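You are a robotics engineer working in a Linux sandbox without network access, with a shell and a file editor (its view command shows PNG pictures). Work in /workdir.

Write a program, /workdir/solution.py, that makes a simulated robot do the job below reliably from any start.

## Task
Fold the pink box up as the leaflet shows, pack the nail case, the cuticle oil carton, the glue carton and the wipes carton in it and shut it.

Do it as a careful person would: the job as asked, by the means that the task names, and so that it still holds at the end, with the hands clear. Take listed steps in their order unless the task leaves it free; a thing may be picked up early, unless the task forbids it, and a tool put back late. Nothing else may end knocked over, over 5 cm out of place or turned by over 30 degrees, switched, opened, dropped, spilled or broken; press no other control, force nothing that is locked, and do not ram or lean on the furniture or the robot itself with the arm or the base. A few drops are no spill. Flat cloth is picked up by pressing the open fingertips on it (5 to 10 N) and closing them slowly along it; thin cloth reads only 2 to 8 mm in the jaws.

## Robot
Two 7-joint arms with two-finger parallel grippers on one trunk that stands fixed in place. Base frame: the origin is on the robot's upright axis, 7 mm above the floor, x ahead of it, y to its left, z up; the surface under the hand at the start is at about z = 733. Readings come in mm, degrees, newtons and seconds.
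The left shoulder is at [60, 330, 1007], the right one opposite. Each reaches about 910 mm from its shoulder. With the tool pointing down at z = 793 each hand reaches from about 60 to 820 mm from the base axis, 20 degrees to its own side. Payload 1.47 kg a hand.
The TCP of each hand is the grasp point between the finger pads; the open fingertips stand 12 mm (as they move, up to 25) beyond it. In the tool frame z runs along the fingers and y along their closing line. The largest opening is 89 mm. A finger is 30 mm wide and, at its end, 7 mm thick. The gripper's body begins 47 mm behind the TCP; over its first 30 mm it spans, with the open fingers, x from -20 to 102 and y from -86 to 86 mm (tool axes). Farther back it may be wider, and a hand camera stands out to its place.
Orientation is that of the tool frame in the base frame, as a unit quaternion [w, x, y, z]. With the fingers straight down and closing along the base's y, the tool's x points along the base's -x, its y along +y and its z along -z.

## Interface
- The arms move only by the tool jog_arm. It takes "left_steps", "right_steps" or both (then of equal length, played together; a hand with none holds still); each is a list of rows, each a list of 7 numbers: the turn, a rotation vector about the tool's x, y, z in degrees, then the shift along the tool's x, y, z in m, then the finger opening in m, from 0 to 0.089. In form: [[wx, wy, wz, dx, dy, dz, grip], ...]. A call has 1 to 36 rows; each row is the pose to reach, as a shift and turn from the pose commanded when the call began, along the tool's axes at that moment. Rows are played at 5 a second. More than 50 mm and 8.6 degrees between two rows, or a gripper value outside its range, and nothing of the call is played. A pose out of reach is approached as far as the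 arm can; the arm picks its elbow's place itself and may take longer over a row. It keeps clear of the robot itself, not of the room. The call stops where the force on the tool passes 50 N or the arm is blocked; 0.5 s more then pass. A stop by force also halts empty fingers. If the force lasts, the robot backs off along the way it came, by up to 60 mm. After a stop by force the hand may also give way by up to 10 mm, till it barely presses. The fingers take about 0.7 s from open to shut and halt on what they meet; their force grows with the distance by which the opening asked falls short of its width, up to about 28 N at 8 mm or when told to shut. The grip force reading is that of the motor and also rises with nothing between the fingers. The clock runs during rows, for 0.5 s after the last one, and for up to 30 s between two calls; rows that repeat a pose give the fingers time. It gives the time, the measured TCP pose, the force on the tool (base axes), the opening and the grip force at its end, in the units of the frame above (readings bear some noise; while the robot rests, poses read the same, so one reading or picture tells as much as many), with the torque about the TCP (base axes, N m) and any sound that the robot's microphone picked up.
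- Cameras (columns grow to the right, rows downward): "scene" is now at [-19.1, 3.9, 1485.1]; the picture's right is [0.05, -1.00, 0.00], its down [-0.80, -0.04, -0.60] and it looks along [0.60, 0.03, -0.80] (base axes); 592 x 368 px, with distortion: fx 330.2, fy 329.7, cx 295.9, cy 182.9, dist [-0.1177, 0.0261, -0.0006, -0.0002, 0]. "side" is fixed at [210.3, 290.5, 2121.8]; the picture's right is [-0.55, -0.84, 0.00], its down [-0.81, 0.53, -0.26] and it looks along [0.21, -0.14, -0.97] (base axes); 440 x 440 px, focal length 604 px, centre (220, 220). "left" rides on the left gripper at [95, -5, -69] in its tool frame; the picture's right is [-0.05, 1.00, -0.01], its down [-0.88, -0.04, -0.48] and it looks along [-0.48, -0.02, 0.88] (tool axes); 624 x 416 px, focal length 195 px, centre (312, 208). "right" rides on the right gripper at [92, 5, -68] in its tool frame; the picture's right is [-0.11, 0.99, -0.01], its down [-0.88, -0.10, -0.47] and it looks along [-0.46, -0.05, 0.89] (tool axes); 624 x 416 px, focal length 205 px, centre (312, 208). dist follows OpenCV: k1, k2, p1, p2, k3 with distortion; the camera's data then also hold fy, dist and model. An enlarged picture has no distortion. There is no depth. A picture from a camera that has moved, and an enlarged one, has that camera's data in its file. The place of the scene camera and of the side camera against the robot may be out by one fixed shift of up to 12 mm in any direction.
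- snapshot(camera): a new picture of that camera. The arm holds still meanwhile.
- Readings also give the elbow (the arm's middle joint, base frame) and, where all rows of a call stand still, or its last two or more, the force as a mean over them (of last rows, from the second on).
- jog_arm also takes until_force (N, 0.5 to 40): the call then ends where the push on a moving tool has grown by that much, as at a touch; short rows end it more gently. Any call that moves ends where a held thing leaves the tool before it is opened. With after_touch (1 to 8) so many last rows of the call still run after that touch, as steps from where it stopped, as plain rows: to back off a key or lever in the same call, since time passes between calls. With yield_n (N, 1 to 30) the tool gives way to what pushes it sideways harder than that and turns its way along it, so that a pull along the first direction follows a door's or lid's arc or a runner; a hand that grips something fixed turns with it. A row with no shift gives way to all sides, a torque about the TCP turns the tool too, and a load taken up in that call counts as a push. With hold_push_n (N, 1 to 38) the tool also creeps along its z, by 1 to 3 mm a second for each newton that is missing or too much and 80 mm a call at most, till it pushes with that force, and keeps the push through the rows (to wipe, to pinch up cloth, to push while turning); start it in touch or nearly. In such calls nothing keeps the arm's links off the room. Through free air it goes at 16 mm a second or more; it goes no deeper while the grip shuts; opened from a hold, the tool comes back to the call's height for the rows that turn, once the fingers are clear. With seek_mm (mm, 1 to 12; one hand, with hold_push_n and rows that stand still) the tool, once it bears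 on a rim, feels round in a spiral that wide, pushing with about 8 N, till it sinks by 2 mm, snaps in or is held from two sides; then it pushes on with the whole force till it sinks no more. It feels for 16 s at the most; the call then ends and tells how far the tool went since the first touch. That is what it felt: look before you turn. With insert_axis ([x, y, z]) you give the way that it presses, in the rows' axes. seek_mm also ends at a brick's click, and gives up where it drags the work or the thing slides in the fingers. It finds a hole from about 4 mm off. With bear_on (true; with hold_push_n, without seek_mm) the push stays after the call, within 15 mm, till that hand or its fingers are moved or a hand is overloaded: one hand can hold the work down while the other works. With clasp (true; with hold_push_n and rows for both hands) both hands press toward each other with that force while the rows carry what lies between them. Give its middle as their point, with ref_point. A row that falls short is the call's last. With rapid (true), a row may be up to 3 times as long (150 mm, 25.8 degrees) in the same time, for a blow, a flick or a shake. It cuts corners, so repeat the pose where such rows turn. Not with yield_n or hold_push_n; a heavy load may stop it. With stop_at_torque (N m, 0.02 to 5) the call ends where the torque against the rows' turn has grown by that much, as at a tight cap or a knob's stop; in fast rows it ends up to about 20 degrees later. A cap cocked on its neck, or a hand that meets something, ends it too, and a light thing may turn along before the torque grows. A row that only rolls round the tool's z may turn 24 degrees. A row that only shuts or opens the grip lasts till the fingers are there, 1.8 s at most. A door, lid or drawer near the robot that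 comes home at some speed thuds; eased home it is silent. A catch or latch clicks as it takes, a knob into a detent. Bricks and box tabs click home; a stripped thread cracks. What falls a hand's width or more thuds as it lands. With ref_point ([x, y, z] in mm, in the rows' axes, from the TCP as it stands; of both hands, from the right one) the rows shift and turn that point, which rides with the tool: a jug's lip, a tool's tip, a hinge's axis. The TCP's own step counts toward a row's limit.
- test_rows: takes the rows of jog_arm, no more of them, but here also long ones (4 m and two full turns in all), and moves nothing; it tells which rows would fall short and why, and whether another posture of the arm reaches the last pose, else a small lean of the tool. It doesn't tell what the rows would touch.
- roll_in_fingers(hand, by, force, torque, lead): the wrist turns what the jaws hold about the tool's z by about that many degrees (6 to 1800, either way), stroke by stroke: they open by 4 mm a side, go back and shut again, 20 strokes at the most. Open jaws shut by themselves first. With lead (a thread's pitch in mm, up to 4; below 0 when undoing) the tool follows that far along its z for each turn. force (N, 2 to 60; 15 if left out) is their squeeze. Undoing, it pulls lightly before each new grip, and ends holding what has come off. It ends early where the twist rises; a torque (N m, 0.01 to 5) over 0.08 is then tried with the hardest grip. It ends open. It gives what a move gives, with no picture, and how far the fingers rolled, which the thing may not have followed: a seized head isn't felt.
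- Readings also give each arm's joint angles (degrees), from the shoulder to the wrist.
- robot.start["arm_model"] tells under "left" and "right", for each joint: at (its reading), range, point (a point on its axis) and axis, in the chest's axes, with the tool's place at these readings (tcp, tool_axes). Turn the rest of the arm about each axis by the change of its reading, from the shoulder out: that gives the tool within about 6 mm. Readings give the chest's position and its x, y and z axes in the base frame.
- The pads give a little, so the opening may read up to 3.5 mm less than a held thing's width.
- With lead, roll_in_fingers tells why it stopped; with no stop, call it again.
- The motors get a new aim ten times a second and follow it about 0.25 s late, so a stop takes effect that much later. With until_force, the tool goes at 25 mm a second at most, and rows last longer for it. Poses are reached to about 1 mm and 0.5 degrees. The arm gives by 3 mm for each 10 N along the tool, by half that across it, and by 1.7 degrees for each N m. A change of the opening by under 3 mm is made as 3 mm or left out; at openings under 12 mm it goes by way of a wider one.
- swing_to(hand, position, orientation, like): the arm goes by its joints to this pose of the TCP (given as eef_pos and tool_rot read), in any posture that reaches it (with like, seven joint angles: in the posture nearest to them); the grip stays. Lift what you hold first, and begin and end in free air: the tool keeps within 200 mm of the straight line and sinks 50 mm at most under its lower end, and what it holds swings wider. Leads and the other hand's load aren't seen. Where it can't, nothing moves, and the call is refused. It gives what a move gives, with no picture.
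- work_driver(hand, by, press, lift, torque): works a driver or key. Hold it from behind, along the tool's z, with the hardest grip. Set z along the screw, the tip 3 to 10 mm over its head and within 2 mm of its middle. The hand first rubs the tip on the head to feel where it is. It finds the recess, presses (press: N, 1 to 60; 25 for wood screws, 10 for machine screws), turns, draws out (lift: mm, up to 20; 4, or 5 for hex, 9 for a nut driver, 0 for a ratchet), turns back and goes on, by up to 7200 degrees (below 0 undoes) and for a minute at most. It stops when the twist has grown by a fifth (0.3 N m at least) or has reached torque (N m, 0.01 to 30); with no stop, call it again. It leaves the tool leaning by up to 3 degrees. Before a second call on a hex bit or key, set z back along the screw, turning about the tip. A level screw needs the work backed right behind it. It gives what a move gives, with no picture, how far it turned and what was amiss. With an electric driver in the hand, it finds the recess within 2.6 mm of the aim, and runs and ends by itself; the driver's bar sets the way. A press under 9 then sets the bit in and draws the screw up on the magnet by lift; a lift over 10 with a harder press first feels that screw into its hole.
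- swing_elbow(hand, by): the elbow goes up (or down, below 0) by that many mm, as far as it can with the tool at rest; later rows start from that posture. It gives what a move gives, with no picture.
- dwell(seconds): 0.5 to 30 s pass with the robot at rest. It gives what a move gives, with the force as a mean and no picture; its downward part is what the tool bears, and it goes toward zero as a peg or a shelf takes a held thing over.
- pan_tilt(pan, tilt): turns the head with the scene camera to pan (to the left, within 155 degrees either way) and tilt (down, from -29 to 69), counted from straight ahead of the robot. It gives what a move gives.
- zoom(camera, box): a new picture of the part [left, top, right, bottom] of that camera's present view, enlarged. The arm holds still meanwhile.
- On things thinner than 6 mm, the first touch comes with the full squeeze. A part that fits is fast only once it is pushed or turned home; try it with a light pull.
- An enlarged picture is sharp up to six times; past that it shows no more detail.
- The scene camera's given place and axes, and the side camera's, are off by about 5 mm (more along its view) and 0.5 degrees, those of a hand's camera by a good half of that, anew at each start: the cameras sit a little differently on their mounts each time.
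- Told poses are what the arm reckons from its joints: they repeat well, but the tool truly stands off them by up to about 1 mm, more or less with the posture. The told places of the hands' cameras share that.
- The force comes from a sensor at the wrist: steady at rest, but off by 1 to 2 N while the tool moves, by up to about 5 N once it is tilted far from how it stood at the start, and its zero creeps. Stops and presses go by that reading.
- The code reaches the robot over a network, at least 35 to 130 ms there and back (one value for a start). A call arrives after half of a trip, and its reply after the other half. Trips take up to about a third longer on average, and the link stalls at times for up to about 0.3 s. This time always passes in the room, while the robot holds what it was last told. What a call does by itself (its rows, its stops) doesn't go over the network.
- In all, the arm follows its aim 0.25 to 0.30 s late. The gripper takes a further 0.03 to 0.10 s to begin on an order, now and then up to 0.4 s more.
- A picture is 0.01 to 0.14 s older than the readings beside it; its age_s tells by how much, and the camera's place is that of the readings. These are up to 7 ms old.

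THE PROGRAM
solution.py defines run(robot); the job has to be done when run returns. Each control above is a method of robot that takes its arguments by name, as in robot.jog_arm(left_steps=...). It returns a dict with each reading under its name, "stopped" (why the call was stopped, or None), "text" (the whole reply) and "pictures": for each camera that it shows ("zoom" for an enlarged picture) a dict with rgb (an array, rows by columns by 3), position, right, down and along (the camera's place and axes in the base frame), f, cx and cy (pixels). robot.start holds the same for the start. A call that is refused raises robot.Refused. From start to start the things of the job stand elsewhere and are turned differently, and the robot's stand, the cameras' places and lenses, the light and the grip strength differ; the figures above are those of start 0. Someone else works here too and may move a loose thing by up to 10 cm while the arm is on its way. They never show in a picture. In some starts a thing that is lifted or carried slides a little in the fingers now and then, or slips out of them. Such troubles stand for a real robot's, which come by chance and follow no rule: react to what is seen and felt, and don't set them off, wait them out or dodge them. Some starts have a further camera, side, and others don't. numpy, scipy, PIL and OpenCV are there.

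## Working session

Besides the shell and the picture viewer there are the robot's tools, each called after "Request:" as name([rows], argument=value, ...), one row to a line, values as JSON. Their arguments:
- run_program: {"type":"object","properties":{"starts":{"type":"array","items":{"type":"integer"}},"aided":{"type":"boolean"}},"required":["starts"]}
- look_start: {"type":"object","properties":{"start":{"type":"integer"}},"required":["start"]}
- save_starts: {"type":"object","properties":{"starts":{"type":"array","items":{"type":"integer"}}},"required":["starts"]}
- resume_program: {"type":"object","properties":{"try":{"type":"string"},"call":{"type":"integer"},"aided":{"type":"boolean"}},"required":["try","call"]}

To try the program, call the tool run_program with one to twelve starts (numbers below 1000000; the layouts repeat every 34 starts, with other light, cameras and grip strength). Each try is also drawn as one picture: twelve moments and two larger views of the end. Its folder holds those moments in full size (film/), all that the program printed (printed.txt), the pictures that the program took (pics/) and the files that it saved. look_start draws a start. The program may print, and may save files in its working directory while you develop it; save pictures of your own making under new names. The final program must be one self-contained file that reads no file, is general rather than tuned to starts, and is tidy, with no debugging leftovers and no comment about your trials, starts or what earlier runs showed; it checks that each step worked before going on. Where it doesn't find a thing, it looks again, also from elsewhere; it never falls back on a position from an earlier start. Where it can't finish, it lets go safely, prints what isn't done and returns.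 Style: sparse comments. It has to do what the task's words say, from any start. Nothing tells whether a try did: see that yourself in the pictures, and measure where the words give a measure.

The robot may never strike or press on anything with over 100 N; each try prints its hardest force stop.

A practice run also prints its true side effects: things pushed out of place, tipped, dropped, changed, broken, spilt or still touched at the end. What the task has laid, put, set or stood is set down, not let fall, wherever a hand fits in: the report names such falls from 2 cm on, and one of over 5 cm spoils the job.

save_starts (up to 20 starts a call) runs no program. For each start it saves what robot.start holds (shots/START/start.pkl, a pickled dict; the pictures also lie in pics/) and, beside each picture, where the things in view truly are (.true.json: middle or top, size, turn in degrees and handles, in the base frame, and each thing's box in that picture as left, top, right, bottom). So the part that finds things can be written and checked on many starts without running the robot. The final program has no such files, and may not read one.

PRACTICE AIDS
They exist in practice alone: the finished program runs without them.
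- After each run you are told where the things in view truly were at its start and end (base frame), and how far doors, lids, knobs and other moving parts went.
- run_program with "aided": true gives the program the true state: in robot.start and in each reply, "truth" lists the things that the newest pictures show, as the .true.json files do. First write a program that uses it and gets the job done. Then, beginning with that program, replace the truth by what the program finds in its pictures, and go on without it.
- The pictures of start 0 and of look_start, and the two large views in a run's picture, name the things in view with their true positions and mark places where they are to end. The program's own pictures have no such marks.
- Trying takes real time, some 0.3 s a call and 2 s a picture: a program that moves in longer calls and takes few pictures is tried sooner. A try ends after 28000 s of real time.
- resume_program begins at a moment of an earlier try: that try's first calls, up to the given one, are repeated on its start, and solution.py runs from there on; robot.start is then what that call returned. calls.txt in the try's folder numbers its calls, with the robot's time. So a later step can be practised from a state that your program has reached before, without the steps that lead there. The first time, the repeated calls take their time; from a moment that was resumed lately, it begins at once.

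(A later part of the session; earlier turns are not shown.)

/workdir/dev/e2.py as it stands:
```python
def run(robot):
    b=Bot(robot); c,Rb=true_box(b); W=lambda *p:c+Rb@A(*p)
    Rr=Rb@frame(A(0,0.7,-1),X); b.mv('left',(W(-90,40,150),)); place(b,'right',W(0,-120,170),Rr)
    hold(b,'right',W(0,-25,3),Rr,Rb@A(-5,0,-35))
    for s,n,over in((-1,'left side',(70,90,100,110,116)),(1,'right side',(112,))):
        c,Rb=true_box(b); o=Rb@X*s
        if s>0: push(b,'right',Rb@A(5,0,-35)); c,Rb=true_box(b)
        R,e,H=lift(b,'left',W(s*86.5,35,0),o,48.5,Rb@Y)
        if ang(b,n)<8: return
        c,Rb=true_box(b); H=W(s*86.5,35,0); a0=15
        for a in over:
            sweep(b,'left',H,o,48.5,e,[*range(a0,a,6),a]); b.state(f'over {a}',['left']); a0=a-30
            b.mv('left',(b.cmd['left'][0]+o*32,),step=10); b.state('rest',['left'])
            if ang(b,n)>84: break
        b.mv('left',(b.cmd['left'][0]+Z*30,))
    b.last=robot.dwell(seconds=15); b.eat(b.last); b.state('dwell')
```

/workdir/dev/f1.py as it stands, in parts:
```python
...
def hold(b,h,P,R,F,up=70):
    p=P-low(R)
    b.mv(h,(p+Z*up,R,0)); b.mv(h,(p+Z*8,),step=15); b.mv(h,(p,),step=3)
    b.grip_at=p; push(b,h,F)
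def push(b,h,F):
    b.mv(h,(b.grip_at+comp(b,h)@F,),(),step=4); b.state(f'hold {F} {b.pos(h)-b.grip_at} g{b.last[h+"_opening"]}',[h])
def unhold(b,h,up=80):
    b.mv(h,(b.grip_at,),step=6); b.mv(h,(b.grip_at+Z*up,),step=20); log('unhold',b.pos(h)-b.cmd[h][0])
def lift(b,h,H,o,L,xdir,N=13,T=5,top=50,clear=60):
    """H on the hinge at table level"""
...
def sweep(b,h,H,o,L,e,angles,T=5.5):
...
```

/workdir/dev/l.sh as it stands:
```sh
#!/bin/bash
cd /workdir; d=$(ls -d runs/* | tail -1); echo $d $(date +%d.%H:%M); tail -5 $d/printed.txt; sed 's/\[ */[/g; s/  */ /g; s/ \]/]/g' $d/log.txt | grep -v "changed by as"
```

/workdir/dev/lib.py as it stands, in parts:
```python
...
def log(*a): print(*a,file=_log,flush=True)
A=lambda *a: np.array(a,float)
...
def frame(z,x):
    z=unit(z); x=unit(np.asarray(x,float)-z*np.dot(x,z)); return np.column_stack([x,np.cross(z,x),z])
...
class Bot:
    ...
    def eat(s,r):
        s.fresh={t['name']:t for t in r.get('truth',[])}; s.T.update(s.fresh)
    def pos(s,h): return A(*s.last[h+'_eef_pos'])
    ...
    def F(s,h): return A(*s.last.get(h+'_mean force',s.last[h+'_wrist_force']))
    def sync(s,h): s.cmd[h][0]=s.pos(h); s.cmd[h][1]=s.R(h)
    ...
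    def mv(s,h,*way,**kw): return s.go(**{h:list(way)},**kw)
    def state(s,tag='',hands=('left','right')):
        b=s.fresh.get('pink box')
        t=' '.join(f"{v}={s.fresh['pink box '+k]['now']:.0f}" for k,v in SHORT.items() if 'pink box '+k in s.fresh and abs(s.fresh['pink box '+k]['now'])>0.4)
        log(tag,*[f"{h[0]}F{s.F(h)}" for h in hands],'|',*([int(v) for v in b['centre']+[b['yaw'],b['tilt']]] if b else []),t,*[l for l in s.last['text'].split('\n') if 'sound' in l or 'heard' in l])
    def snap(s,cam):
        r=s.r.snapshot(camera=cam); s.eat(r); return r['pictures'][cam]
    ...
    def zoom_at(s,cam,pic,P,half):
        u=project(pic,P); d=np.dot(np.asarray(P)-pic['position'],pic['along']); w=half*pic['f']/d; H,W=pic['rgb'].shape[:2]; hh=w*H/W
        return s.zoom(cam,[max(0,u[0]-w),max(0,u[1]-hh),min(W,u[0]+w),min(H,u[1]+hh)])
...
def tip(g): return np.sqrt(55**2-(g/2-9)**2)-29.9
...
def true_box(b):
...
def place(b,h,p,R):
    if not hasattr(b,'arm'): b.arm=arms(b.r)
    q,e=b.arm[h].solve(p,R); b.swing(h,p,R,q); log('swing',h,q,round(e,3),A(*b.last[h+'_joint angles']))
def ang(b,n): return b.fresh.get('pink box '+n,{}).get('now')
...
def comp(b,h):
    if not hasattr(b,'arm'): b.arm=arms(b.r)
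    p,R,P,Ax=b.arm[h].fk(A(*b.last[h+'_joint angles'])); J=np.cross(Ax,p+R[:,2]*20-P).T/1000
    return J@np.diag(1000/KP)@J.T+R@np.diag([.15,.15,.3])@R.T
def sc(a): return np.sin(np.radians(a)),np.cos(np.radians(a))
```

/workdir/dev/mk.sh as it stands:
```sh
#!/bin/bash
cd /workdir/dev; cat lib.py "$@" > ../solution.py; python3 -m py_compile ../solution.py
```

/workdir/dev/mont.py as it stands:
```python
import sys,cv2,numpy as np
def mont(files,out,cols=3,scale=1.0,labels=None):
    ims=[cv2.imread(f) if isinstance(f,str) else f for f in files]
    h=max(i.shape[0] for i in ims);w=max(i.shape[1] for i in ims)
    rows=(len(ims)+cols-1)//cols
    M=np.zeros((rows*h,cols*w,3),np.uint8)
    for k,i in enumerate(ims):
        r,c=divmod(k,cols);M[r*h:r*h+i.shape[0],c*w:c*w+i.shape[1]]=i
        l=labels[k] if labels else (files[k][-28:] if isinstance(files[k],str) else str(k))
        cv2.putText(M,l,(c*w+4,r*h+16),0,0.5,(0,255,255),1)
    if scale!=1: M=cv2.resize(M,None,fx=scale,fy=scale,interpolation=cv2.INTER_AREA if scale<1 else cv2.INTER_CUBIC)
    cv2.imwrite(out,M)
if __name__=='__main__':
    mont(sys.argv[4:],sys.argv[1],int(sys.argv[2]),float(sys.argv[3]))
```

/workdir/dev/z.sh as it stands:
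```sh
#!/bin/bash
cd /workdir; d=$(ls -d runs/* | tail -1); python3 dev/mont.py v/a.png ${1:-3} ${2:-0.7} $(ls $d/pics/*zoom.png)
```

Request:
resume_program(try="runs/017_start30", call=1, aided=true)

```text
start 30: the program ran to its end; ended at 35 s after 15 calls; force stops 0; side effects: order box is still touched; picture: runs/021_start30/film.png
truly, at the start (base frame, mm): pink box middle [526.0, 77.0, 742.0], turned -6.0 degrees; nail case middle [557.0, -225.0, 754.0], turned -135.0 degrees; pink box inside top [526.0, 79.0, 743.0], turned -6.0 degrees; cuticle oil carton middle [627.0, -237.0, 756.0], turned 93.0 degrees; glue carton middle [668.0, -198.0, 755.0], turned 85.0 degrees; wipes carton middle [720.0, -221.0, 753.0], turned 78.0 degrees; pink box left side middle [415.0, 88.0, 742.0], turned to 0.0 degrees (shut 90.0, open 0.0); pink box left front ear middle [404.0, -29.0, 742.0], turned to -0.0 degrees (shut 90.0, open 0.0); pink box inner wall middle [509.0, -92.0, 742.0], turned to 0.0 degrees (shut 90.0, open 0.0); order tray middle [642.0, -213.0, 745.0], turned 8.0 degrees; pink box wall top middle [512.0, -65.0, 742.0], turned to -0.0 degrees (shut 90.0, open 0.0); pink box left back ear middle [427.0, 203.0, 742.0], turned to 0.0 degrees (shut 90.0, open 0.0); pink box front wall middle [514.0, -38.0, 742.0], turned to -0.0 degrees (shut 90.0, open 0.0); pink box back wall middle [537.0, 192.0, 742.0], turned to -0.0 degrees (shut 90.0, open 0.0); pink box right front ear middle [624.0, -51.0, 742.0], turned to -0.0 degrees (shut 90.0, open 0.0); pink box right side middle [636.0, 66.0, 742.0], turned to 0.0 degrees (shut 90.0, open 0.0)
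truly, at the end (base frame, mm): pink box middle [530.0, 76.0, 742.0], turned -6.0 degrees; nail case middle [557.0, -225.0, 754.0], turned -135.0 degrees; pink box inside top [530.0, 78.0, 743.0], turned -6.0 degrees; cuticle oil carton middle [627.0, -237.0, 756.0], turned 93.0 degrees; glue carton middle [668.0, -198.0, 755.0], turned 85.0 degrees; wipes carton middle [720.0, -221.0, 753.0], turned 78.0 degrees; pink box left side middle [420.0, 88.0, 742.0], turned to 0.0 degrees (shut 90.0, open 0.0); pink box front wall middle [518.0, -39.0, 742.0], turned to 0.0 degrees (shut 90.0, open 0.0); pink box left back ear middle [432.0, 202.0, 742.0], turned to 0.0 degrees (shut 90.0, open 0.0); pink box wall top middle [515.0, -66.0, 742.0], turned to -0.0 degrees (shut 90.0, open 0.0); pink box back wall middle [542.0, 191.0, 742.0], turned to -0.0 degrees (shut 90.0, open 0.0); pink box right side middle [640.0, 64.0, 742.0], turned to 0.0 degrees (shut 90.0, open 0.0); pink box inner wall middle [512.0, -93.0, 742.0], turned to -0.0 degrees (shut 90.0, open 0.0); pink box left front ear middle [408.0, -29.0, 742.0], turned to 0.0 degrees (shut 90.0, open 0.0); pink box right front ear middle [628.0, -52.0, 742.0], turned to 0.0 degrees (shut 90.0, open 0.0); pink box right back ear middle [652.0, 179.0, 742.0], turned to 0.0 degrees (shut 90.0, open 0.0)
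truly, parts that move: pink box left side turns from 90 (shut) to 0 (open) degrees: 0 at the start, 0 to 1.2 on the way, 0 at the end; pink box left front ear turns from 90 (shut) to 0 (open) degrees: -0 at the start, -0 to -0 on the way, 0 at the end; pink box inner wall turns from 90 (shut) to 0 (open) degrees: 0 at the start, 0 to 0 on the way, -0 at the end; pink box wall top turns from 90 (shut) to 0 (open) degrees: -0 at the start, -0 to -0 on the way, -0 at the end; pink box left back ear turns from 90 (shut) to 0 (open) degrees: 0 at the start, 0 to 0 on the way, 0 at the end; pink box front wall turns from 90 (shut) to 0 (open) degrees: -0 at the start, -0 to -0 on the way, 0 at the end; pink box back wall turns from 90 (shut) to 0 (open) degrees: -0 at the start, -0 to -0 on the way, -0 at the end; pink box right front ear turns from 90 (shut) to 0 (open) degrees: -0 at the start, -0 to -0 on the way, 0 at the end
```

```bash
cd /workdir && dev/l.sh
```

```text
runs/021_start30 04.13:01
swing right [24.4 8.1 -0.4 123.9 50.1 40.5 -7.3] 0.0 [25.6 8.3 -1.8 123.7 50.3 40.9 -7.3]
hold [-5. 0.5 -35.] [0. -0.5 -1.] g0.0 rF[3.3 -2.5 31.7] | 526 77 742 -6 0 
pre lF[-0.1 -0.1 -0.2] rF[3.3 -2.3 31.5] | 525 77 742 -6 0 
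touch lF[-0.1 0.4 0.] rF[-0.3 -1. 3.5] | 525 77 742 -6 0 
edge z0.3 lF[-2.7 1. -0.8] rF[1.9 -0.6 3.5] | 530 76 742 -6 0 LS=1
more lF[-0.1 0.2 0.1] rF[1.6 -0.4 3.3] | 530 76 742 -6 0 
more lF[-0.1 0. -0.2] rF[1.6 -0.5 3.5] | 530 76 742 -6 0 
more lF[-0.2 -0.1 -0.1] rF[1.6 -0.5 3.3] | 530 76 742 -6 0 
lifted lF[-0.3 -0.1 -0.3] rF[1.2 -0.5 3.5] | 530 76 742 -6 0 
rest lF[-0.2 0.2 0.1] | 530 76 742 -6 0 
```

```bash
cd /workdir && python3 - <<'E'
s=open('dev/f1.py').read()
s=s.replace("""    b.mv(h,(b.grip_at+comp(b,h)@F,),(),step=4); b.state(""","""    b.mv(h,(b.grip_at+comp(b,h)@F,),step=5)
    b.mv(h,(),(),(),hold_push_n=float(-F[2]),bear_on=True,insert_axis=list(map(float,b.cmd[h][1].T@-Z))); b.state(""")
s=s.replace("""    b.mv(h,(b.grip_at,),step=6); b.mv(h,(b.grip_at+Z*up,),step=20); log('unhold',b.pos(h)-b.cmd[h][0])""","""    b.sync(h); p=b.pos(h); b.mv(h,(p+Z*35,),step=8); log('unhold',b.pos(h)-b.cmd[h][0]); b.sync(h); b.mv(h,(p+Z*up,),step=20)""")
open('dev/f1.py','w').write(s)
s=open('dev/e2.py').read()
s+="    unhold(b,'right')\n"
open('dev/e2.py','w').write(s)
E
dev/mk.sh f1.py e2.py
```

```text
(no output)
```

Request:
resume_program(try="runs/021_start30", call=6, aided=true)

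```text
start 30: the program ran to its end; ended at 103 s after 39 calls; force stops 1, the hardest at 57 N; side effects: none; picture: runs/022_start30/film.png
truly, at the start (base frame, mm): pink box middle [526.0, 77.0, 742.0], turned -6.0 degrees; nail case middle [557.0, -225.0, 754.0], turned -135.0 degrees; pink box inside top [526.0, 79.0, 743.0], turned -6.0 degrees; cuticle oil carton middle [627.0, -237.0, 756.0], turned 93.0 degrees; glue carton middle [668.0, -198.0, 755.0], turned 85.0 degrees; wipes carton middle [720.0, -221.0, 753.0], turned 78.0 degrees; pink box left side middle [415.0, 88.0, 742.0], turned to 0.0 degrees (shut 90.0, open 0.0); pink box left front ear middle [404.0, -29.0, 742.0], turned to -0.0 degrees (shut 90.0, open 0.0); pink box inner wall middle [509.0, -92.0, 742.0], turned to 0.0 degrees (shut 90.0, open 0.0); order tray middle [642.0, -213.0, 745.0], turned 8.0 degrees; pink box wall top middle [512.0, -65.0, 742.0], turned to -0.0 degrees (shut 90.0, open 0.0); pink box left back ear middle [427.0, 203.0, 742.0], turned to 0.0 degrees (shut 90.0, open 0.0); pink box front wall middle [514.0, -38.0, 742.0], turned to -0.0 degrees (shut 90.0, open 0.0); pink box back wall middle [537.0, 192.0, 742.0], turned to -0.0 degrees (shut 90.0, open 0.0); pink box right front ear middle [624.0, -51.0, 742.0], turned to -0.0 degrees (shut 90.0, open 0.0); pink box right side middle [636.0, 66.0, 742.0], turned to 0.0 degrees (shut 90.0, open 0.0)
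truly, at the end (base frame, mm): pink box middle [528.0, 79.0, 742.0], turned -6.0 degrees; nail case middle [557.0, -225.0, 754.0], turned -135.0 degrees; pink box inside top [528.0, 80.0, 743.0], turned -6.0 degrees; cuticle oil carton middle [627.0, -237.0, 756.0], turned 93.0 degrees; glue carton middle [668.0, -198.0, 755.0], turned 85.0 degrees; wipes carton middle [720.0, -221.0, 753.0], turned 78.0 degrees; pink box right side middle [627.0, 68.0, 761.0], turned to 55.1 degrees (shut 90.0, open 0.0); pink box right back ear middle [639.0, 183.0, 761.0], turned to 0.0 degrees (shut 90.0, open 0.0); pink box back wall middle [539.0, 194.0, 742.0], turned to -0.0 degrees (shut 90.0, open 0.0); pink box front wall middle [516.0, -37.0, 742.0], turned to 0.0 degrees (shut 90.0, open 0.0); pink box left side middle [421.0, 90.0, 754.0], turned to 30.2 degrees (shut 90.0, open 0.0); pink box wall top middle [513.0, -64.0, 742.0], turned to -0.0 degrees (shut 90.0, open 0.0); pink box right front ear middle [615.0, -48.0, 761.0], turned to 0.0 degrees (shut 90.0, open 0.0); pink box left front ear middle [409.0, -27.0, 754.0], turned to -0.0 degrees (shut 90.0, open 0.0); pink box inner wall middle [510.0, -91.0, 742.0], turned to -0.0 degrees (shut 90.0, open 0.0); pink box left back ear middle [433.0, 204.0, 754.0], turned to 0.0 degrees (shut 90.0, open 0.0)
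truly, parts that move: pink box left side turns from 90 (shut) to 0 (open) degrees: 0 at the start, 0 to 71.2 on the way, 30.2 at the end; pink box left front ear turns from 90 (shut) to 0 (open) degrees: -0 at the start, -0 to -0 on the way, -0 at the end; pink box inner wall turns from 90 (shut) to 0 (open) degrees: 0 at the start, 0 to 0 on the way, -0 at the end; pink box wall top turns from 90 (shut) to 0 (open) degrees: -0 at the start, -0 to -0 on the way, -0 at the end; pink box left back ear turns from 90 (shut) to 0 (open) degrees: 0 at the start, 0 to 0 on the way, 0 at the end; pink box front wall turns from 90 (shut) to 0 (open) degrees: -0 at the start, -0 to -0 on the way, 0 at the end; pink box back wall turns from 90 (shut) to 0 (open) degrees: -0 at the start, -0 to -0 on the way, -0 at the end; pink box right front ear turns from 90 (shut) to 0 (open) degrees: -0 at the start, -0 to -0 on the way, 0 at the end
```

```bash
cd /workdir && dev/l.sh
```

```text
runs/022_start30 04.13:04
swing right [24.4 8.2 -0.4 123.9 50.1 40.5 -7.3] 0.0 [23.3 8. 0.8 124.1 50.1 40.2 -7.5]
hold [-5. 0.5 -35.] [-0.7 -1. -1.3] g0.0 rF[2.4 -3. 34.7] | 526 77 742 -6 0 
pre lF[0.1 0.2 0.] rF[1.6 -3.5 36.4] | 526 77 742 -6 0 
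touch lF[0. -0.1 -0.3] rF[2. -3.2 35.7] | 526 77 742 -6 0 
edge z0.7 lF[-9.8 0.2 -0.6] rF[2.3 -2.8 35.3] | 526 77 742 -6 0 LS=0
more lF[-13.3 1.3 1.] rF[2.7 -2.7 35.] | 526 77 742 -6 0 LS=0
lifted lF[-10.7 3.1 5.8] rF[4. -2.4 34.4] | 527 77 742 -6 0 LS=51
rest lF[0.2 -0.1 0.1] | 527 77 742 -6 0 LS=22
over 70 lF[-4.8 0.8 1.6] | 527 77 742 -6 0 LS=71
rest lF[0.2 0.2 -0.1] | 527 77 742 -6 0 LS=33
over 90 lF[0. 0.3 -0.4] | 527 78 742 -6 0 LS=30
rest lF[-0.2 0.3 0.] | 527 78 742 -6 0 LS=30
over 100 lF[-0.3 0.3 -0.2] | 527 78 742 -6 0 LS=30
rest lF[-0.2 0.1 -0.2] | 527 78 742 -6 0 LS=30
over 110 lF[0. 0.3 -0.1] | 527 78 742 -6 0 LS=30
rest lF[-0.2 0.2 -0.1] | 527 78 742 -6 0 LS=30
over 116 lF[0.1 0.1 -0.2] | 527 78 742 -6 0 LS=30
rest lF[0.1 0.1 0.] | 527 78 742 -6 0 LS=30
 stopped: row 4 (right hand): the force on the tool passed its limit 
hold [5. -0.5 -35.] [2. 0.2 -1.2] g0.0 rF[-6.3 -5.2 21.7] | 529 79 742 -6 0 LS=30
pre lF[0. 0. -0.1] rF[-10.3 -8.1 36.3] | 529 79 742 -6 0 LS=30
touch lF[-0.1 1. 1.] rF[-9.4 -7.5 35.3] | 529 80 742 -6 0 LS=30
edge z0.7 lF[11.7 -1.8 -0.2] rF[-9.7 -7.6 35.6] | 529 80 742 -6 0 LS=30
lifted lF[10. -0.7 4.3] rF[-9.1 -6.7 35.1] | 529 80 742 -6 0 LS=30 RS=49
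rest lF[0. 0.2 0.1] | 529 80 742 -6 0 LS=30 RS=20
over 112 lF[3.2 0.8 2.6] | 529 80 742 -6 0 LS=30 RS=111
rest lF[0.6 -0.3 -0.6] | 529 80 742 -6 0 LS=30 RS=73
dwell lF[-0.5 0.2 -0.2] rF[-7.8 -5.8 34.3] | 530 81 742 -6 0 LS=30 RS=55
 SHORT right [3.1 1.7 19.7] [25.2, 31.3, 10.8, 114.7, 68.7, 22.6, -23.5] []
unhold [0. 0. 0.]
```

```bash
cd /workdir && tail -12 runs/022_start30/calls.txt | tr '\n' ';'; cat > dev/e2.py <<'E'
def wait(b,ts,h='left'):
    for t in ts:
        b.last=b.r.dwell(seconds=t); b.eat(b.last); b.state(f' +{t}',[h])
def run(robot):
    b=Bot(robot); c,Rb=true_box(b); W=lambda *p:c+Rb@A(*p)
    s=1; o=Rb@X*s; h='left'; L=48.5
    R=frame(-Z-0.045*o,Rb@Y); e=R@A(0,44.4*np.sign(R[:,1]@o),tip(88.8)); H=W(s*86.5,35,0)
    a0=15
    for a,ts in((112,(1,4,15)),(112,()),(135,(1,)),(155,(1,)),(172,(1,))):
        sweep(b,'left',H,o,48.5,e,[*range(a0,a,8),a],T=4.5); b.state(f'over {a}',['left']); wait(b,ts)
        b.mv(h,*[(H+o*(L-9)*sc(x)[1]+Z*(L-9)*sc(x)[0]-e,) for x in range(a,90,-15)],(H+o*45+Z*25-e,),step=15); b.state('rest',[h]); wait(b,(1,3,6))
        a0=int(ang(b,'right side'))-15
E
dev/mk.sh f1.py e2.py
```

```text
34 64.6 s jog_arm;35 66.2 s jog_arm;36 68.4 s jog_arm;37 70.1 s jog_arm;38 75.7 s jog_arm;39 78.2 s jog_arm;40 82.6 s jog_arm;41 84.0 s jog_arm;42 84.7 s jog_arm;43 100.3 s dwell;44 101.8 s jog_arm;45 103.2 s jog_arm;
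```

Request:
resume_program(try="runs/022_start30", call=39, aided=true)

```text
start 30: the program ran to its end; ended at 197 s after 31 calls; force stops 1, the hardest at 57 N; side effects: order box is still touched; picture: runs/023_start30/film.png
truly, at the start (base frame, mm): pink box middle [526.0, 77.0, 742.0], turned -6.0 degrees; nail case middle [557.0, -225.0, 754.0], turned -135.0 degrees; pink box inside top [526.0, 79.0, 743.0], turned -6.0 degrees; cuticle oil carton middle [627.0, -237.0, 756.0], turned 93.0 degrees; glue carton middle [668.0, -198.0, 755.0], turned 85.0 degrees; wipes carton middle [720.0, -221.0, 753.0], turned 78.0 degrees; pink box left side middle [415.0, 88.0, 742.0], turned to 0.0 degrees (shut 90.0, open 0.0); pink box left front ear middle [404.0, -29.0, 742.0], turned to -0.0 degrees (shut 90.0, open 0.0); pink box inner wall middle [509.0, -92.0, 742.0], turned to 0.0 degrees (shut 90.0, open 0.0); order tray middle [642.0, -213.0, 745.0], turned 8.0 degrees; pink box wall top middle [512.0, -65.0, 742.0], turned to -0.0 degrees (shut 90.0, open 0.0); pink box left back ear middle [427.0, 203.0, 742.0], turned to 0.0 degrees (shut 90.0, open 0.0); pink box front wall middle [514.0, -38.0, 742.0], turned to -0.0 degrees (shut 90.0, open 0.0); pink box back wall middle [537.0, 192.0, 742.0], turned to -0.0 degrees (shut 90.0, open 0.0); pink box right front ear middle [624.0, -51.0, 742.0], turned to -0.0 degrees (shut 90.0, open 0.0); pink box right side middle [636.0, 66.0, 742.0], turned to 0.0 degrees (shut 90.0, open 0.0)
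truly, at the end (base frame, mm): pink box middle [531.0, 82.0, 742.0], turned -6.0 degrees; nail case middle [557.0, -225.0, 754.0], turned -135.0 degrees; pink box inside top [531.0, 84.0, 743.0], turned -6.0 degrees; cuticle oil carton middle [627.0, -237.0, 756.0], turned 93.0 degrees; glue carton middle [668.0, -198.0, 755.0], turned 85.0 degrees; wipes carton middle [720.0, -221.0, 753.0], turned 78.0 degrees; pink box right side middle [618.0, 73.0, 766.0], turned to 88.4 degrees (shut 90.0, open 0.0); pink box right back ear middle [643.0, 182.0, 765.0], turned to -32.4 degrees (shut 90.0, open 0.0); pink box front wall middle [520.0, -33.0, 742.0], turned to 0.0 degrees (shut 90.0, open 0.0); pink box wall top middle [517.0, -61.0, 742.0], turned to -0.0 degrees (shut 90.0, open 0.0); pink box left side middle [424.0, 92.0, 754.0], turned to 30.2 degrees (shut 90.0, open 0.0); pink box back wall middle [543.0, 197.0, 742.0], turned to 0.0 degrees (shut 90.0, open 0.0); pink box right front ear middle [622.0, -41.0, 765.0], turned to -32.3 degrees (shut 90.0, open 0.0); pink box left front ear middle [413.0, -24.0, 754.0], turned to -0.0 degrees (shut 90.0, open 0.0); pink box inner wall middle [514.0, -87.0, 742.0], turned to -0.0 degrees (shut 90.0, open 0.0); pink box left back ear middle [436.0, 207.0, 754.0], turned to -0.0 degrees (shut 90.0, open 0.0)
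truly, parts that move: pink box left side turns from 90 (shut) to 0 (open) degrees: 0 at the start, 0 to 71.2 on the way, 30.2 at the end; pink box left front ear turns from 90 (shut) to 0 (open) degrees: -0 at the start, -0 to -0 on the way, -0 at the end; pink box inner wall turns from 90 (shut) to 0 (open) degrees: 0 at the start, 0 to 0 on the way, -0 at the end; pink box wall top turns from 90 (shut) to 0 (open) degrees: -0 at the start, -0 to -0 on the way, -0 at the end; pink box left back ear turns from 90 (shut) to 0 (open) degrees: 0 at the start, 0 to 0 on the way, -0 at the end; pink box front wall turns from 90 (shut) to 0 (open) degrees: -0 at the start, -0 to -0 on the way, 0 at the end; pink box back wall turns from 90 (shut) to 0 (open) degrees: -0 at the start, -0 to -0 on the way, 0 at the end; pink box right front ear turns from 90 (shut) to 0 (open) degrees: -0 at the start, -65.8 to -0 on the way, -32.3 at the end
```

```bash
cd /workdir && dev/l.sh
```

```text
runs/023_start30 04.13:09
over 112 lF[4.2 0. 0.5] | 529 80 742 -6 0 LS=30 RS=112
 +1 lF[4. 0.1 0.5] | 529 80 742 -6 0 LS=30 RS=112
 +4 lF[3.7 0.3 0.6] | 529 80 742 -6 0 LS=30 RS=113
 +15 lF[3.1 0.6 1.1] | 530 81 742 -6 0 LS=30 RS=113
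rest lF[-0.4 0.6 -0.1] | 530 81 742 -6 0 LS=30 RS=66
 +1 lF[-0.2 0.4 0.] | 530 81 742 -6 0 LS=30 RS=66
 +3 lF[-0.3 0.4 0.1] | 530 81 742 -6 0 LS=30 RS=66
 +6 lF[-0.3 0.5 0.1] | 530 81 742 -6 0 LS=30 RS=66
over 112 lF[3.7 -0.3 -0.2] | 530 81 742 -6 0 LS=30 RS=115
rest lF[0.1 0. 0.6] | 530 81 742 -6 0 LS=30 RS=67
 +1 lF[-0.1 0.2 -0.1] | 530 81 742 -6 0 LS=30 RS=67
 +3 lF[-0.1 0.2 -0.1] | 530 81 742 -6 0 LS=30 RS=67
 +6 lF[-0. 0.2 -0.1] | 530 81 742 -6 0 LS=30 RS=67
over 135 lF[5.8 -0.2 1.2] | 530 81 742 -6 0 LS=30 RS=135 RB=-1 RF=-1
 +1 lF[5.7 -0.2 1.2] | 530 81 742 -6 0 LS=30 RS=135 RB=-1 RF=-1
rest lF[0.2 0.2 0.4] | 530 81 742 -6 0 LS=30 RS=75 RB=-1 RF=-1
 +1 lF[-0.2 0.5 -0.1] | 530 81 742 -6 0 LS=30 RS=75 RB=-1 RF=-1
 +3 lF[-0.2 0.4 -0.1] | 531 81 742 -6 0 LS=30 RS=75 RB=-1 RF=-1
 +6 lF[-0.2 0.5 -0.1] | 531 81 742 -6 0 LS=30 RS=75 RB=-1 RF=-1
over 155 lF[6.9 0.2 9.4] | 531 81 742 -6 0 LS=30 RS=141 RB=-12 RF=-12
 +1 lF[6.1 0.3 8.9] | 531 81 742 -6 0 LS=30 RS=144 RB=-21 RF=-21
rest lF[-0.4 0. 0.3] | 531 82 742 -6 0 LS=30 RS=82 RB=-6 RF=-6
 +1 lF[-0.3 0.1 -0.] | 531 82 742 -6 0 LS=30 RS=82 RB=-6 RF=-6
 +3 lF[-0.3 0.1 -0.] | 531 82 742 -6 0 LS=30 RS=82 RB=-6 RF=-6
 +6 lF[-0.3 0.1 -0.1] | 531 82 742 -6 0 LS=30 RS=82 RB=-6 RF=-6
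over 172 lF[7.8 1. 15.3] | 531 82 742 -6 0 LS=30 RS=148 RB=-29 RF=-29
 +1 lF[6.5 0.9 13.3] | 531 82 742 -6 0 LS=30 RS=158 RB=-66 RF=-66
rest lF[-0.3 0.1 0.2] | 531 82 742 -6 0 LS=30 RS=88 RB=-32 RF=-32
 +1 lF[-0.3 0. 0.1] | 531 82 742 -6 0 LS=30 RS=88 RB=-32 RF=-32
 +3 lF[-0.3 0.1 0.1] | 531 82 742 -6 0 LS=30 RS=88 RB=-32 RF=-32
 +6 lF[-0.3 0.1 0.1] | 531 82 742 -6 0 LS=30 RS=88 RB=-32 RF=-32
```

```bash
cd /workdir
cat >> dev/f1.py <<'E'
def wait(b,ts,h='left'):
    for t in ts:
        b.last=b.r.dwell(seconds=t); b.eat(b.last); b.state(f' +{t}',[h])
E
cat > dev/e2.py <<'E'
def run(robot):
    b=Bot(robot); c,Rb=true_box(b); W=lambda *p:c+Rb@A(*p)
    s=1; o=Rb@X*s; h='left'; L=48.5
    R=frame(-Z-0.045*o,Rb@Y); e=R@A(0,44.4*np.sign(R[:,1]@o),tip(88.8)); H=W(s*86.5,35,0)
    a0=15
    for a,ts in((130,(.5,)),(130,(4,)),(130,(10,)),(130,(20,)),(130,(30,)),(130,(30,30))):
        sweep(b,'left',H,o,48.5,e,[*range(a0,a,10),a],T=4.5); b.state(f'over {a}',['left']); wait(b,ts)
        b.mv(h,*[(H+o*(L-9)*sc(x)[1]+Z*(L-9)*sc(x)[0]-e,) for x in range(a,90,-15)],(H+o*45+Z*25-e,),step=15); b.state('rest',[h])
        a0=int(ang(b,'right side'))-15
    wait(b,(30,30))
E
dev/mk.sh f1.py e2.py
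```

```text
(no output)
```

Request:
resume_program(try="runs/022_start30", call=39, aided=true)

```text
start 30: the program ran to its end; ended at 306 s after 21 calls; force stops 0; side effects: order box is still touched; picture: runs/024_start30/film.png
truly, at the start (base frame, mm): pink box middle [526.0, 77.0, 742.0], turned -6.0 degrees; nail case middle [557.0, -225.0, 754.0], turned -135.0 degrees; pink box inside top [526.0, 79.0, 743.0], turned -6.0 degrees; cuticle oil carton middle [627.0, -237.0, 756.0], turned 93.0 degrees; glue carton middle [668.0, -198.0, 755.0], turned 85.0 degrees; wipes carton middle [720.0, -221.0, 753.0], turned 78.0 degrees; pink box left side middle [415.0, 88.0, 742.0], turned to 0.0 degrees (shut 90.0, open 0.0); pink box left front ear middle [404.0, -29.0, 742.0], turned to -0.0 degrees (shut 90.0, open 0.0); pink box inner wall middle [509.0, -92.0, 742.0], turned to 0.0 degrees (shut 90.0, open 0.0); order tray middle [642.0, -213.0, 745.0], turned 8.0 degrees; pink box wall top middle [512.0, -65.0, 742.0], turned to -0.0 degrees (shut 90.0, open 0.0); pink box left back ear middle [427.0, 203.0, 742.0], turned to 0.0 degrees (shut 90.0, open 0.0); pink box front wall middle [514.0, -38.0, 742.0], turned to -0.0 degrees (shut 90.0, open 0.0); pink box back wall middle [537.0, 192.0, 742.0], turned to -0.0 degrees (shut 90.0, open 0.0); pink box right front ear middle [624.0, -51.0, 742.0], turned to -0.0 degrees (shut 90.0, open 0.0); pink box right side middle [636.0, 66.0, 742.0], turned to 0.0 degrees (shut 90.0, open 0.0)
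truly, at the end (base frame, mm): pink box middle [532.0, 83.0, 742.0], turned -6.0 degrees; nail case middle [557.0, -225.0, 754.0], turned -135.0 degrees; pink box inside top [532.0, 84.0, 743.0], turned -6.0 degrees; cuticle oil carton middle [627.0, -237.0, 756.0], turned 93.0 degrees; glue carton middle [668.0, -198.0, 755.0], turned 85.0 degrees; wipes carton middle [720.0, -221.0, 753.0], turned 78.0 degrees; pink box right side middle [622.0, 74.0, 765.0], turned to 79.2 degrees (shut 90.0, open 0.0); pink box front wall middle [521.0, -33.0, 742.0], turned to 0.0 degrees (shut 90.0, open 0.0); pink box right back ear middle [633.0, 188.0, 765.0], turned to 0.0 degrees (shut 90.0, open 0.0); pink box wall top middle [518.0, -60.0, 742.0], turned to -0.0 degrees (shut 90.0, open 0.0); pink box left side middle [425.0, 93.0, 754.0], turned to 30.1 degrees (shut 90.0, open 0.0); pink box right front ear middle [611.0, -43.0, 765.0], turned to -0.0 degrees (shut 90.0, open 0.0); pink box back wall middle [543.0, 198.0, 742.0], turned to 0.0 degrees (shut 90.0, open 0.0); pink box inner wall middle [515.0, -87.0, 742.0], turned to -0.0 degrees (shut 90.0, open 0.0); pink box left front ear middle [414.0, -24.0, 754.0], turned to -0.0 degrees (shut 90.0, open 0.0); pink box left back ear middle [436.0, 208.0, 754.0], turned to -0.0 degrees (shut 90.0, open 0.0)
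truly, parts that move: pink box left side turns from 90 (shut) to 0 (open) degrees: 0 at the start, 0 to 30.2 on the way, 30.1 at the end; pink box left front ear turns from 90 (shut) to 0 (open) degrees: -0 at the start, -0 to -0 on the way, -0 at the end; pink box inner wall turns from 90 (shut) to 0 (open) degrees: 0 at the start, 0 to 0 on the way, -0 at the end; pink box wall top turns from 90 (shut) to 0 (open) degrees: -0 at the start, -0 to -0 on the way, -0 at the end; pink box left back ear turns from 90 (shut) to 0 (open) degrees: 0 at the start, 0 to 0 on the way, -0 at the end; pink box front wall turns from 90 (shut) to 0 (open) degrees: -0 at the start, -0 to -0 on the way, 0 at the end; pink box back wall turns from 90 (shut) to 0 (open) degrees: -0 at the start, -0 to -0 on the way, 0 at the end; pink box right front ear turns from 90 (shut) to 0 (open) degrees: -0 at the start, -0 to -0 on the way, -0 at the end
```

```bash
cd /workdir && dev/l.sh
```

```text
runs/024_start30 04.13:14
over 130 lF[3.2 0.8 2.8] | 529 80 742 -6 0 LS=30 RS=128
 +0.5 lF[3. 0.9 2.7] | 529 80 742 -6 0 LS=30 RS=129
rest lF[-0.4 0. -0.2] | 529 80 742 -6 0 LS=30 RS=68
over 130 lF[3.9 -0.2 0.6] | 529 80 742 -6 0 LS=30 RS=130
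 +4 lF[3.8 0. 0.6] | 529 81 742 -6 0 LS=30 RS=131
rest lF[0. -0.2 0.3] | 529 81 742 -6 0 LS=30 RS=76
over 130 lF[3.3 0.9 1.] | 530 81 742 -6 0 LS=30 RS=132
 +10 lF[3.4 0.9 0.9] | 530 81 742 -6 0 LS=30 RS=132
rest lF[-0.2 0.1 0.3] | 530 81 742 -6 0 LS=30 RS=78
over 130 lF[2.3 0.4 2.3] | 530 81 742 -6 0 LS=30 RS=132
 +20 lF[2.3 0.8 2.2] | 530 81 742 -6 0 LS=30 RS=133
rest lF[0.1 0.3 0.7] | 530 81 742 -6 0 LS=30 RS=79
over 130 lF[3.8 0.2 0.8] | 530 81 742 -6 0 LS=30 RS=133
 +30 lF[3.7 0.4 0.8] | 530 82 742 -6 0 LS=30 RS=133
rest lF[-0.3 0.3 0.5] | 531 82 742 -6 0 LS=30 RS=79
over 130 lF[3.6 0.5 0.7] | 531 82 742 -6 0 LS=30 RS=132
 +30 lF[3. 0.8 1.6] | 531 82 742 -5 0 LS=30 RS=133
 +30 lF[3. 1. 1.6] | 531 82 742 -5 0 LS=30 RS=133
rest lF[-0.1 0.4 -0.1] | 531 82 742 -5 0 LS=30 RS=79
 +30 lF[-0.1 0.5 -0.1] | 531 82 742 -6 0 LS=30 RS=79
 +30 lF[-0.1 0.4 -0.2] | 532 83 742 -6 0 LS=30 RS=79
```

```bash
cd /workdir
cat >> dev/f1.py <<'E'
def side(b,s,over=138):
    h='left'; c,Rb=true_box(b); o=Rb@X*s; L=48.5
    R,e,H=lift(b,h,c+Rb@A(s*86.5,35,0),o,L,Rb@Y,clear=65)
    c,Rb=true_box(b); H=c+Rb@A(s*86.5,35,0)
    sweep(b,h,H,o,L,e,[*range(15,over,8),over],T=5); b.state('over',[h]); wait(b,(8,))
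    p=b.cmd[h][0]; b.mv(h,(p+o*25+Z*14,),(p+o*45+Z*14,),(p+o*45+Z*50,),step=15); b.state('side done',[h])
def ear(b,s,t,over=150,r=38,z=22,hold=1):
    h='left'; c,Rb=true_box(b); R=Rb@frame(-Z,Y); H=A(s*86.5,t*88.2,z)
    def at(a,g,lean=0):
        sn,cs=sc(a); d=A(-s*sn,t*cs,0); n=A(s*cs,t*sn,0)
        pad=H+d*r+n*1.5+A(s*(lean+12*np.clip((100-a)/20,0,1)),t*15,0)
        return c+Rb@(pad+X*s*g/2)+Z*tip(g),R,g
    p=at(0,55,15)[0]; b.mv(h,(p+Z*45,R,55)); b.mv(h,(p,),step=15)
    b.mv(h,*[at(a,55) for a in range(0,121,12)],step=12); b.state('ear 120',[h])
    g=r*sc(over)[0]+3; b.mv(h,at(130,45),at(140,35),at(over,g),(),step=12); b.state(f'ear over g{b.last["left_opening"]} {b.last["left_gripper_force"]}',[h]); wait(b,(hold,))
    b.mv(h,at(120,55),at(100,55)); b.mv(h,(b.cmd[h][0]+Z*45,),step=15); b.state('ear done',[h])
E
cat > dev/e2.py <<'E'
def run(robot):
    b=Bot(robot); c,Rb=true_box(b); W=lambda *p:c+Rb@A(*p)
    Rr=Rb@frame(A(0,0.7,-1),X); b.mv('left',(W(-90,40,150),)); place(b,'right',W(0,-120,170),Rr)
    hold(b,'right',W(0,-25,3),Rr,Rb@A(0,0,-35))
    side(b,-1); side(b,1); ear(b,1,1); ear(b,-1,1,140,hold=6)
    unhold(b,'right',50); c,Rb=true_box(b); hold(b,'right',W(0,-178,3),Rr,Rb@A(0,0,-20),up=40)
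    ear(b,-1,-1,160); ear(b,1,-1)
    unhold(b,'right',50); b.mv('left',(W(0,60,200),)); b.mv('right',(W(0,-260,150),)); b.zoom_at('scene',b.snap('scene'),c,180)
E
dev/mk.sh f1.py e2.py
```

```text
(no output)
```

Request:
resume_program(try="runs/017_start30", call=1, aided=true)

```text
start 30: the program ran to its end; ended at 153 s after 69 calls; force stops 0; side effects: none; picture: runs/025_start30/film.png
truly, at the start (base frame, mm): pink box middle [526.0, 77.0, 742.0], turned -6.0 degrees; nail case middle [557.0, -225.0, 754.0], turned -135.0 degrees; pink box inside top [526.0, 79.0, 743.0], turned -6.0 degrees; cuticle oil carton middle [627.0, -237.0, 756.0], turned 93.0 degrees; glue carton middle [668.0, -198.0, 755.0], turned 85.0 degrees; wipes carton middle [720.0, -221.0, 753.0], turned 78.0 degrees; pink box left side middle [415.0, 88.0, 742.0], turned to 0.0 degrees (shut 90.0, open 0.0); pink box left front ear middle [404.0, -29.0, 742.0], turned to -0.0 degrees (shut 90.0, open 0.0); pink box inner wall middle [509.0, -92.0, 742.0], turned to 0.0 degrees (shut 90.0, open 0.0); order tray middle [642.0, -213.0, 745.0], turned 8.0 degrees; pink box wall top middle [512.0, -65.0, 742.0], turned to -0.0 degrees (shut 90.0, open 0.0); pink box left back ear middle [427.0, 203.0, 742.0], turned to 0.0 degrees (shut 90.0, open 0.0); pink box front wall middle [514.0, -38.0, 742.0], turned to -0.0 degrees (shut 90.0, open 0.0); pink box back wall middle [537.0, 192.0, 742.0], turned to -0.0 degrees (shut 90.0, open 0.0); pink box right front ear middle [624.0, -51.0, 742.0], turned to -0.0 degrees (shut 90.0, open 0.0); pink box right side middle [636.0, 66.0, 742.0], turned to 0.0 degrees (shut 90.0, open 0.0)
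truly, at the end (base frame, mm): pink box middle [519.0, 74.0, 742.0], turned -6.0 degrees; nail case middle [557.0, -225.0, 754.0], turned -135.0 degrees; pink box inside top [519.0, 75.0, 743.0], turned -6.0 degrees; cuticle oil carton middle [627.0, -237.0, 756.0], turned 93.0 degrees; glue carton middle [668.0, -198.0, 755.0], turned 85.0 degrees; wipes carton middle [720.0, -221.0, 753.0], turned 78.0 degrees; pink box inner wall middle [501.0, -96.0, 742.0], turned to 0.0 degrees (shut 90.0, open 0.0); pink box right back ear middle [594.0, 159.0, 771.0], turned to 80.6 degrees (shut 90.0, open 0.0); pink box left back ear middle [463.0, 172.0, 771.0], turned to 81.2 degrees (shut 90.0, open 0.0); pink box wall top middle [504.0, -69.0, 742.0], turned to 0.0 degrees (shut 90.0, open 0.0); pink box back wall middle [531.0, 189.0, 742.0], turned to 0.0 degrees (shut 90.0, open 0.0); pink box right side middle [610.0, 64.0, 765.0], turned to 77.1 degrees (shut 90.0, open 0.0); pink box left side middle [427.0, 83.0, 765.0], turned to 77.7 degrees (shut 90.0, open 0.0); pink box front wall middle [507.0, -42.0, 742.0], turned to -0.0 degrees (shut 90.0, open 0.0); order tray middle [642.0, -213.0, 745.0], turned 8.0 degrees; pink box right front ear middle [573.0, -25.0, 772.0], turned to 81.4 degrees (shut 90.0, open 0.0)
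truly, parts that move: pink box left side turns from 90 (shut) to 0 (open) degrees: 0 at the start, 0 to 135.7 on the way, 77.7 at the end; pink box left front ear turns from 90 (shut) to 0 (open) degrees: -0 at the start, -2.6 to 160.3 on the way, 87.6 at the end; pink box inner wall turns from 90 (shut) to 0 (open) degrees: 0 at the start, 0 to 0.2 on the way, 0 at the end; pink box wall top turns from 90 (shut) to 0 (open) degrees: -0 at the start, -0 to -0 on the way, 0 at the end; pink box left back ear turns from 90 (shut) to 0 (open) degrees: 0 at the start, -2.6 to 139.4 on the way, 81.2 at the end; pink box front wall turns from 90 (shut) to 0 (open) degrees: -0 at the start, -0.2 to -0 on the way, -0 at the end; pink box back wall turns from 90 (shut) to 0 (open) degrees: -0 at the start, -0 to -0 on the way, 0 at the end; pink box right front ear turns from 90 (shut) to 0 (open) degrees: -0 at the start, -2 to 149.8 on the way, 81.4 at the end
```

```bash
cd /workdir && dev/l.sh
```

```text
runs/025_start30 04.13:19
swing right [24.4 8.1 -0.4 123.9 50.1 40.5 -7.3] 0.0 [25.9 8.2 -2. 123.8 50.6 40.7 -7.6]
hold [0. 0. -35.] [-0.5 -0.9 -1.2] g0.0 rF[-1.5 -2.4 34.3] | 526 77 742 -6 0 
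pre lF[-0.2 0.3 -0.2] rF[-1.8 -2.6 35.2] | 526 77 742 -6 0 
touch lF[-0.1 0.2 0.] rF[-1.7 -2.4 35.3] | 526 77 742 -6 0 
edge z0.5 lF[-9.6 1.7 -0.2] rF[-1.2 -2.4 35.] | 526 77 742 -6 0 
more lF[-12.4 3.1 1.4] rF[-0.8 -2.1 34.6] | 527 77 742 -6 0 
lifted lF[-9.8 2.5 3.7] rF[0.4 -1.7 34.] | 528 77 742 -6 0 LS=50
rest lF[-0.2 0.3 0.3] | 528 77 742 -6 0 LS=21
over lF[-5.2 0.2 3.] | 528 77 742 -6 0 LS=135 LB=-1 LF=-1
 +8 lF[-4.7 0.1 2.4] | 528 77 742 -6 0 LS=136 LB=-3 LF=-3
side done lF[-0.2 0.1 0.] | 528 77 742 -6 0 LS=80 LB=-1 LF=-1
pre lF[0. 0.2 0.] rF[0.7 -1.3 33.9] | 528 77 742 -6 0 LS=80 LB=-1 LF=-1
touch lF[0.1 0.4 0.1] rF[0.6 -1.6 34.1] | 528 77 742 -6 0 LS=80 LB=-1 LF=-1
edge z0.6 lF[9.6 -1.7 0.9] rF[0.4 -1.7 34.3] | 528 77 742 -6 0 LS=80 LB=-1 LF=-1
more lF[10.6 -0.4 0.4] rF[-0.8 -2.5 34.8] | 527 77 742 -6 0 LS=80 LB=-1 LF=-1
more lF[12.5 -1. -0.2] rF[-1.1 -2.5 35.3] | 526 77 742 -6 0 LS=80 RS=0 LB=-1 LF=-1
lifted lF[9.7 0.3 5.7] rF[-2.1 -2.5 35.6] | 526 78 742 -5 0 LS=80 RS=51 LB=-1 LF=-1
rest lF[-0.3 0.3 -0.1] | 526 78 742 -5 0 LS=80 RS=22 LB=-1 LF=-1
over lF[3.8 -0.9 3.5] | 526 78 742 -5 0 LS=80 RS=135 LB=-1 RB=-1 LF=-1 RF=-1
 +8 lF[3.3 -0.8 3.5] | 526 78 742 -5 0 LS=80 RS=135 LB=-1 RB=-2 LF=-1 RF=-2
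side done lF[-0.3 0.4 -0.3] | 526 78 742 -5 0 LS=80 RS=80 LB=-1 RB=-1 LF=-1 RF=-1
ear 120 lF[-0.4 0.9 0.2] | 526 78 742 -5 0 LS=80 RS=82 RB=116 LF=-1 RF=-1
ear over g22.1 0.6 lF[1.3 1.6 -0.7] | 526 78 742 -5 0 LS=80 RS=89 RB=148 LF=-1 RF=-1
 +1 lF[1.3 1.5 -0.7] | 526 78 742 -5 0 LS=80 RS=89 RB=148 LF=-1 RF=-1
ear done lF[-0.3 0.3 -0.3] | 526 78 742 -5 0 LS=80 RS=77 RB=81 LF=-1 RF=-1
ear 120 lF[0. 1. 0.1] | 526 78 742 -5 0 LS=84 RS=77 LB=119 RB=81 LF=-1 RF=-1
ear over g27.6 0.9 lF[-1.1 0.6 0.3] | 526 78 742 -5 0 LS=88 RS=77 LB=139 RB=81 LF=-1 RF=-1
 +6 lF[-0.8 -0.1 0.3] | 526 78 742 -5 0 LS=88 RS=77 LB=139 RB=81 LF=-1 RF=-1
ear done lF[-0.2 0. -0.3] | 526 78 742 -5 0 LS=77 RS=77 LB=81 RB=81 LF=-1 RF=-1
 SHORT right [7.7 3.2 23.9] [27.3, 30.9, 8.3, 115.3, 66.1, 24.2, -19.9] []
unhold [0. 0. 0.]
hold [0. 0. -20.] [0.9 -0.3 -1.1] g0.0 rF[-0.3 -0.1 20.] | 520 74 742 -6 0 LS=77 LB=81 RB=81 LF=-1 RF=-1
ear 120 lF[0.3 -0.1 0.7] | 520 74 742 -6 0 LS=82 RS=77 LB=81 LF=120 RF=-1
ear over g16.3 0.7 lF[-0.3 -0.3 -0.3] | 520 74 742 -6 0 LS=88 RS=77 LB=81 LF=160 RF=-1
 +1 lF[-0.2 0. -0.3] | 520 74 742 -6 0 LS=88 RS=77 LB=81 LF=160 RF=-1
ear done lF[0. 0.1 0.2] | 520 74 742 -6 0 LS=78 RS=77 LB=81 LF=88 RF=-1
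ear 120 lF[-0.4 -0.2 0.4] | 520 74 742 -6 0 LS=78 RS=84 RB=81 LF=88 RF=119
ear over g22.3 0.9 lF[1.1 -1.6 -0.1] | 520 75 742 -6 0 LS=78 RS=89 RB=81 LF=88 RF=150
 +1 lF[0.9 -0.9 0.1] | 520 75 742 -6 0 LS=78 RS=89 RB=81 LF=88 RF=150
ear done lF[-0.3 0.3 0.2] | 520 75 742 -6 0 LS=78 RS=77 RB=81 LF=88 RF=82
unhold [-3.9 -0.2 -11.2]
```

```bash
cd /workdir && dev/z.sh 1 1.3; tail -3 runs/025_start30/calls.txt
```

```text
68 152.7 s jog_arm
69 152.8 s snapshot
70 152.8 s zoom
```

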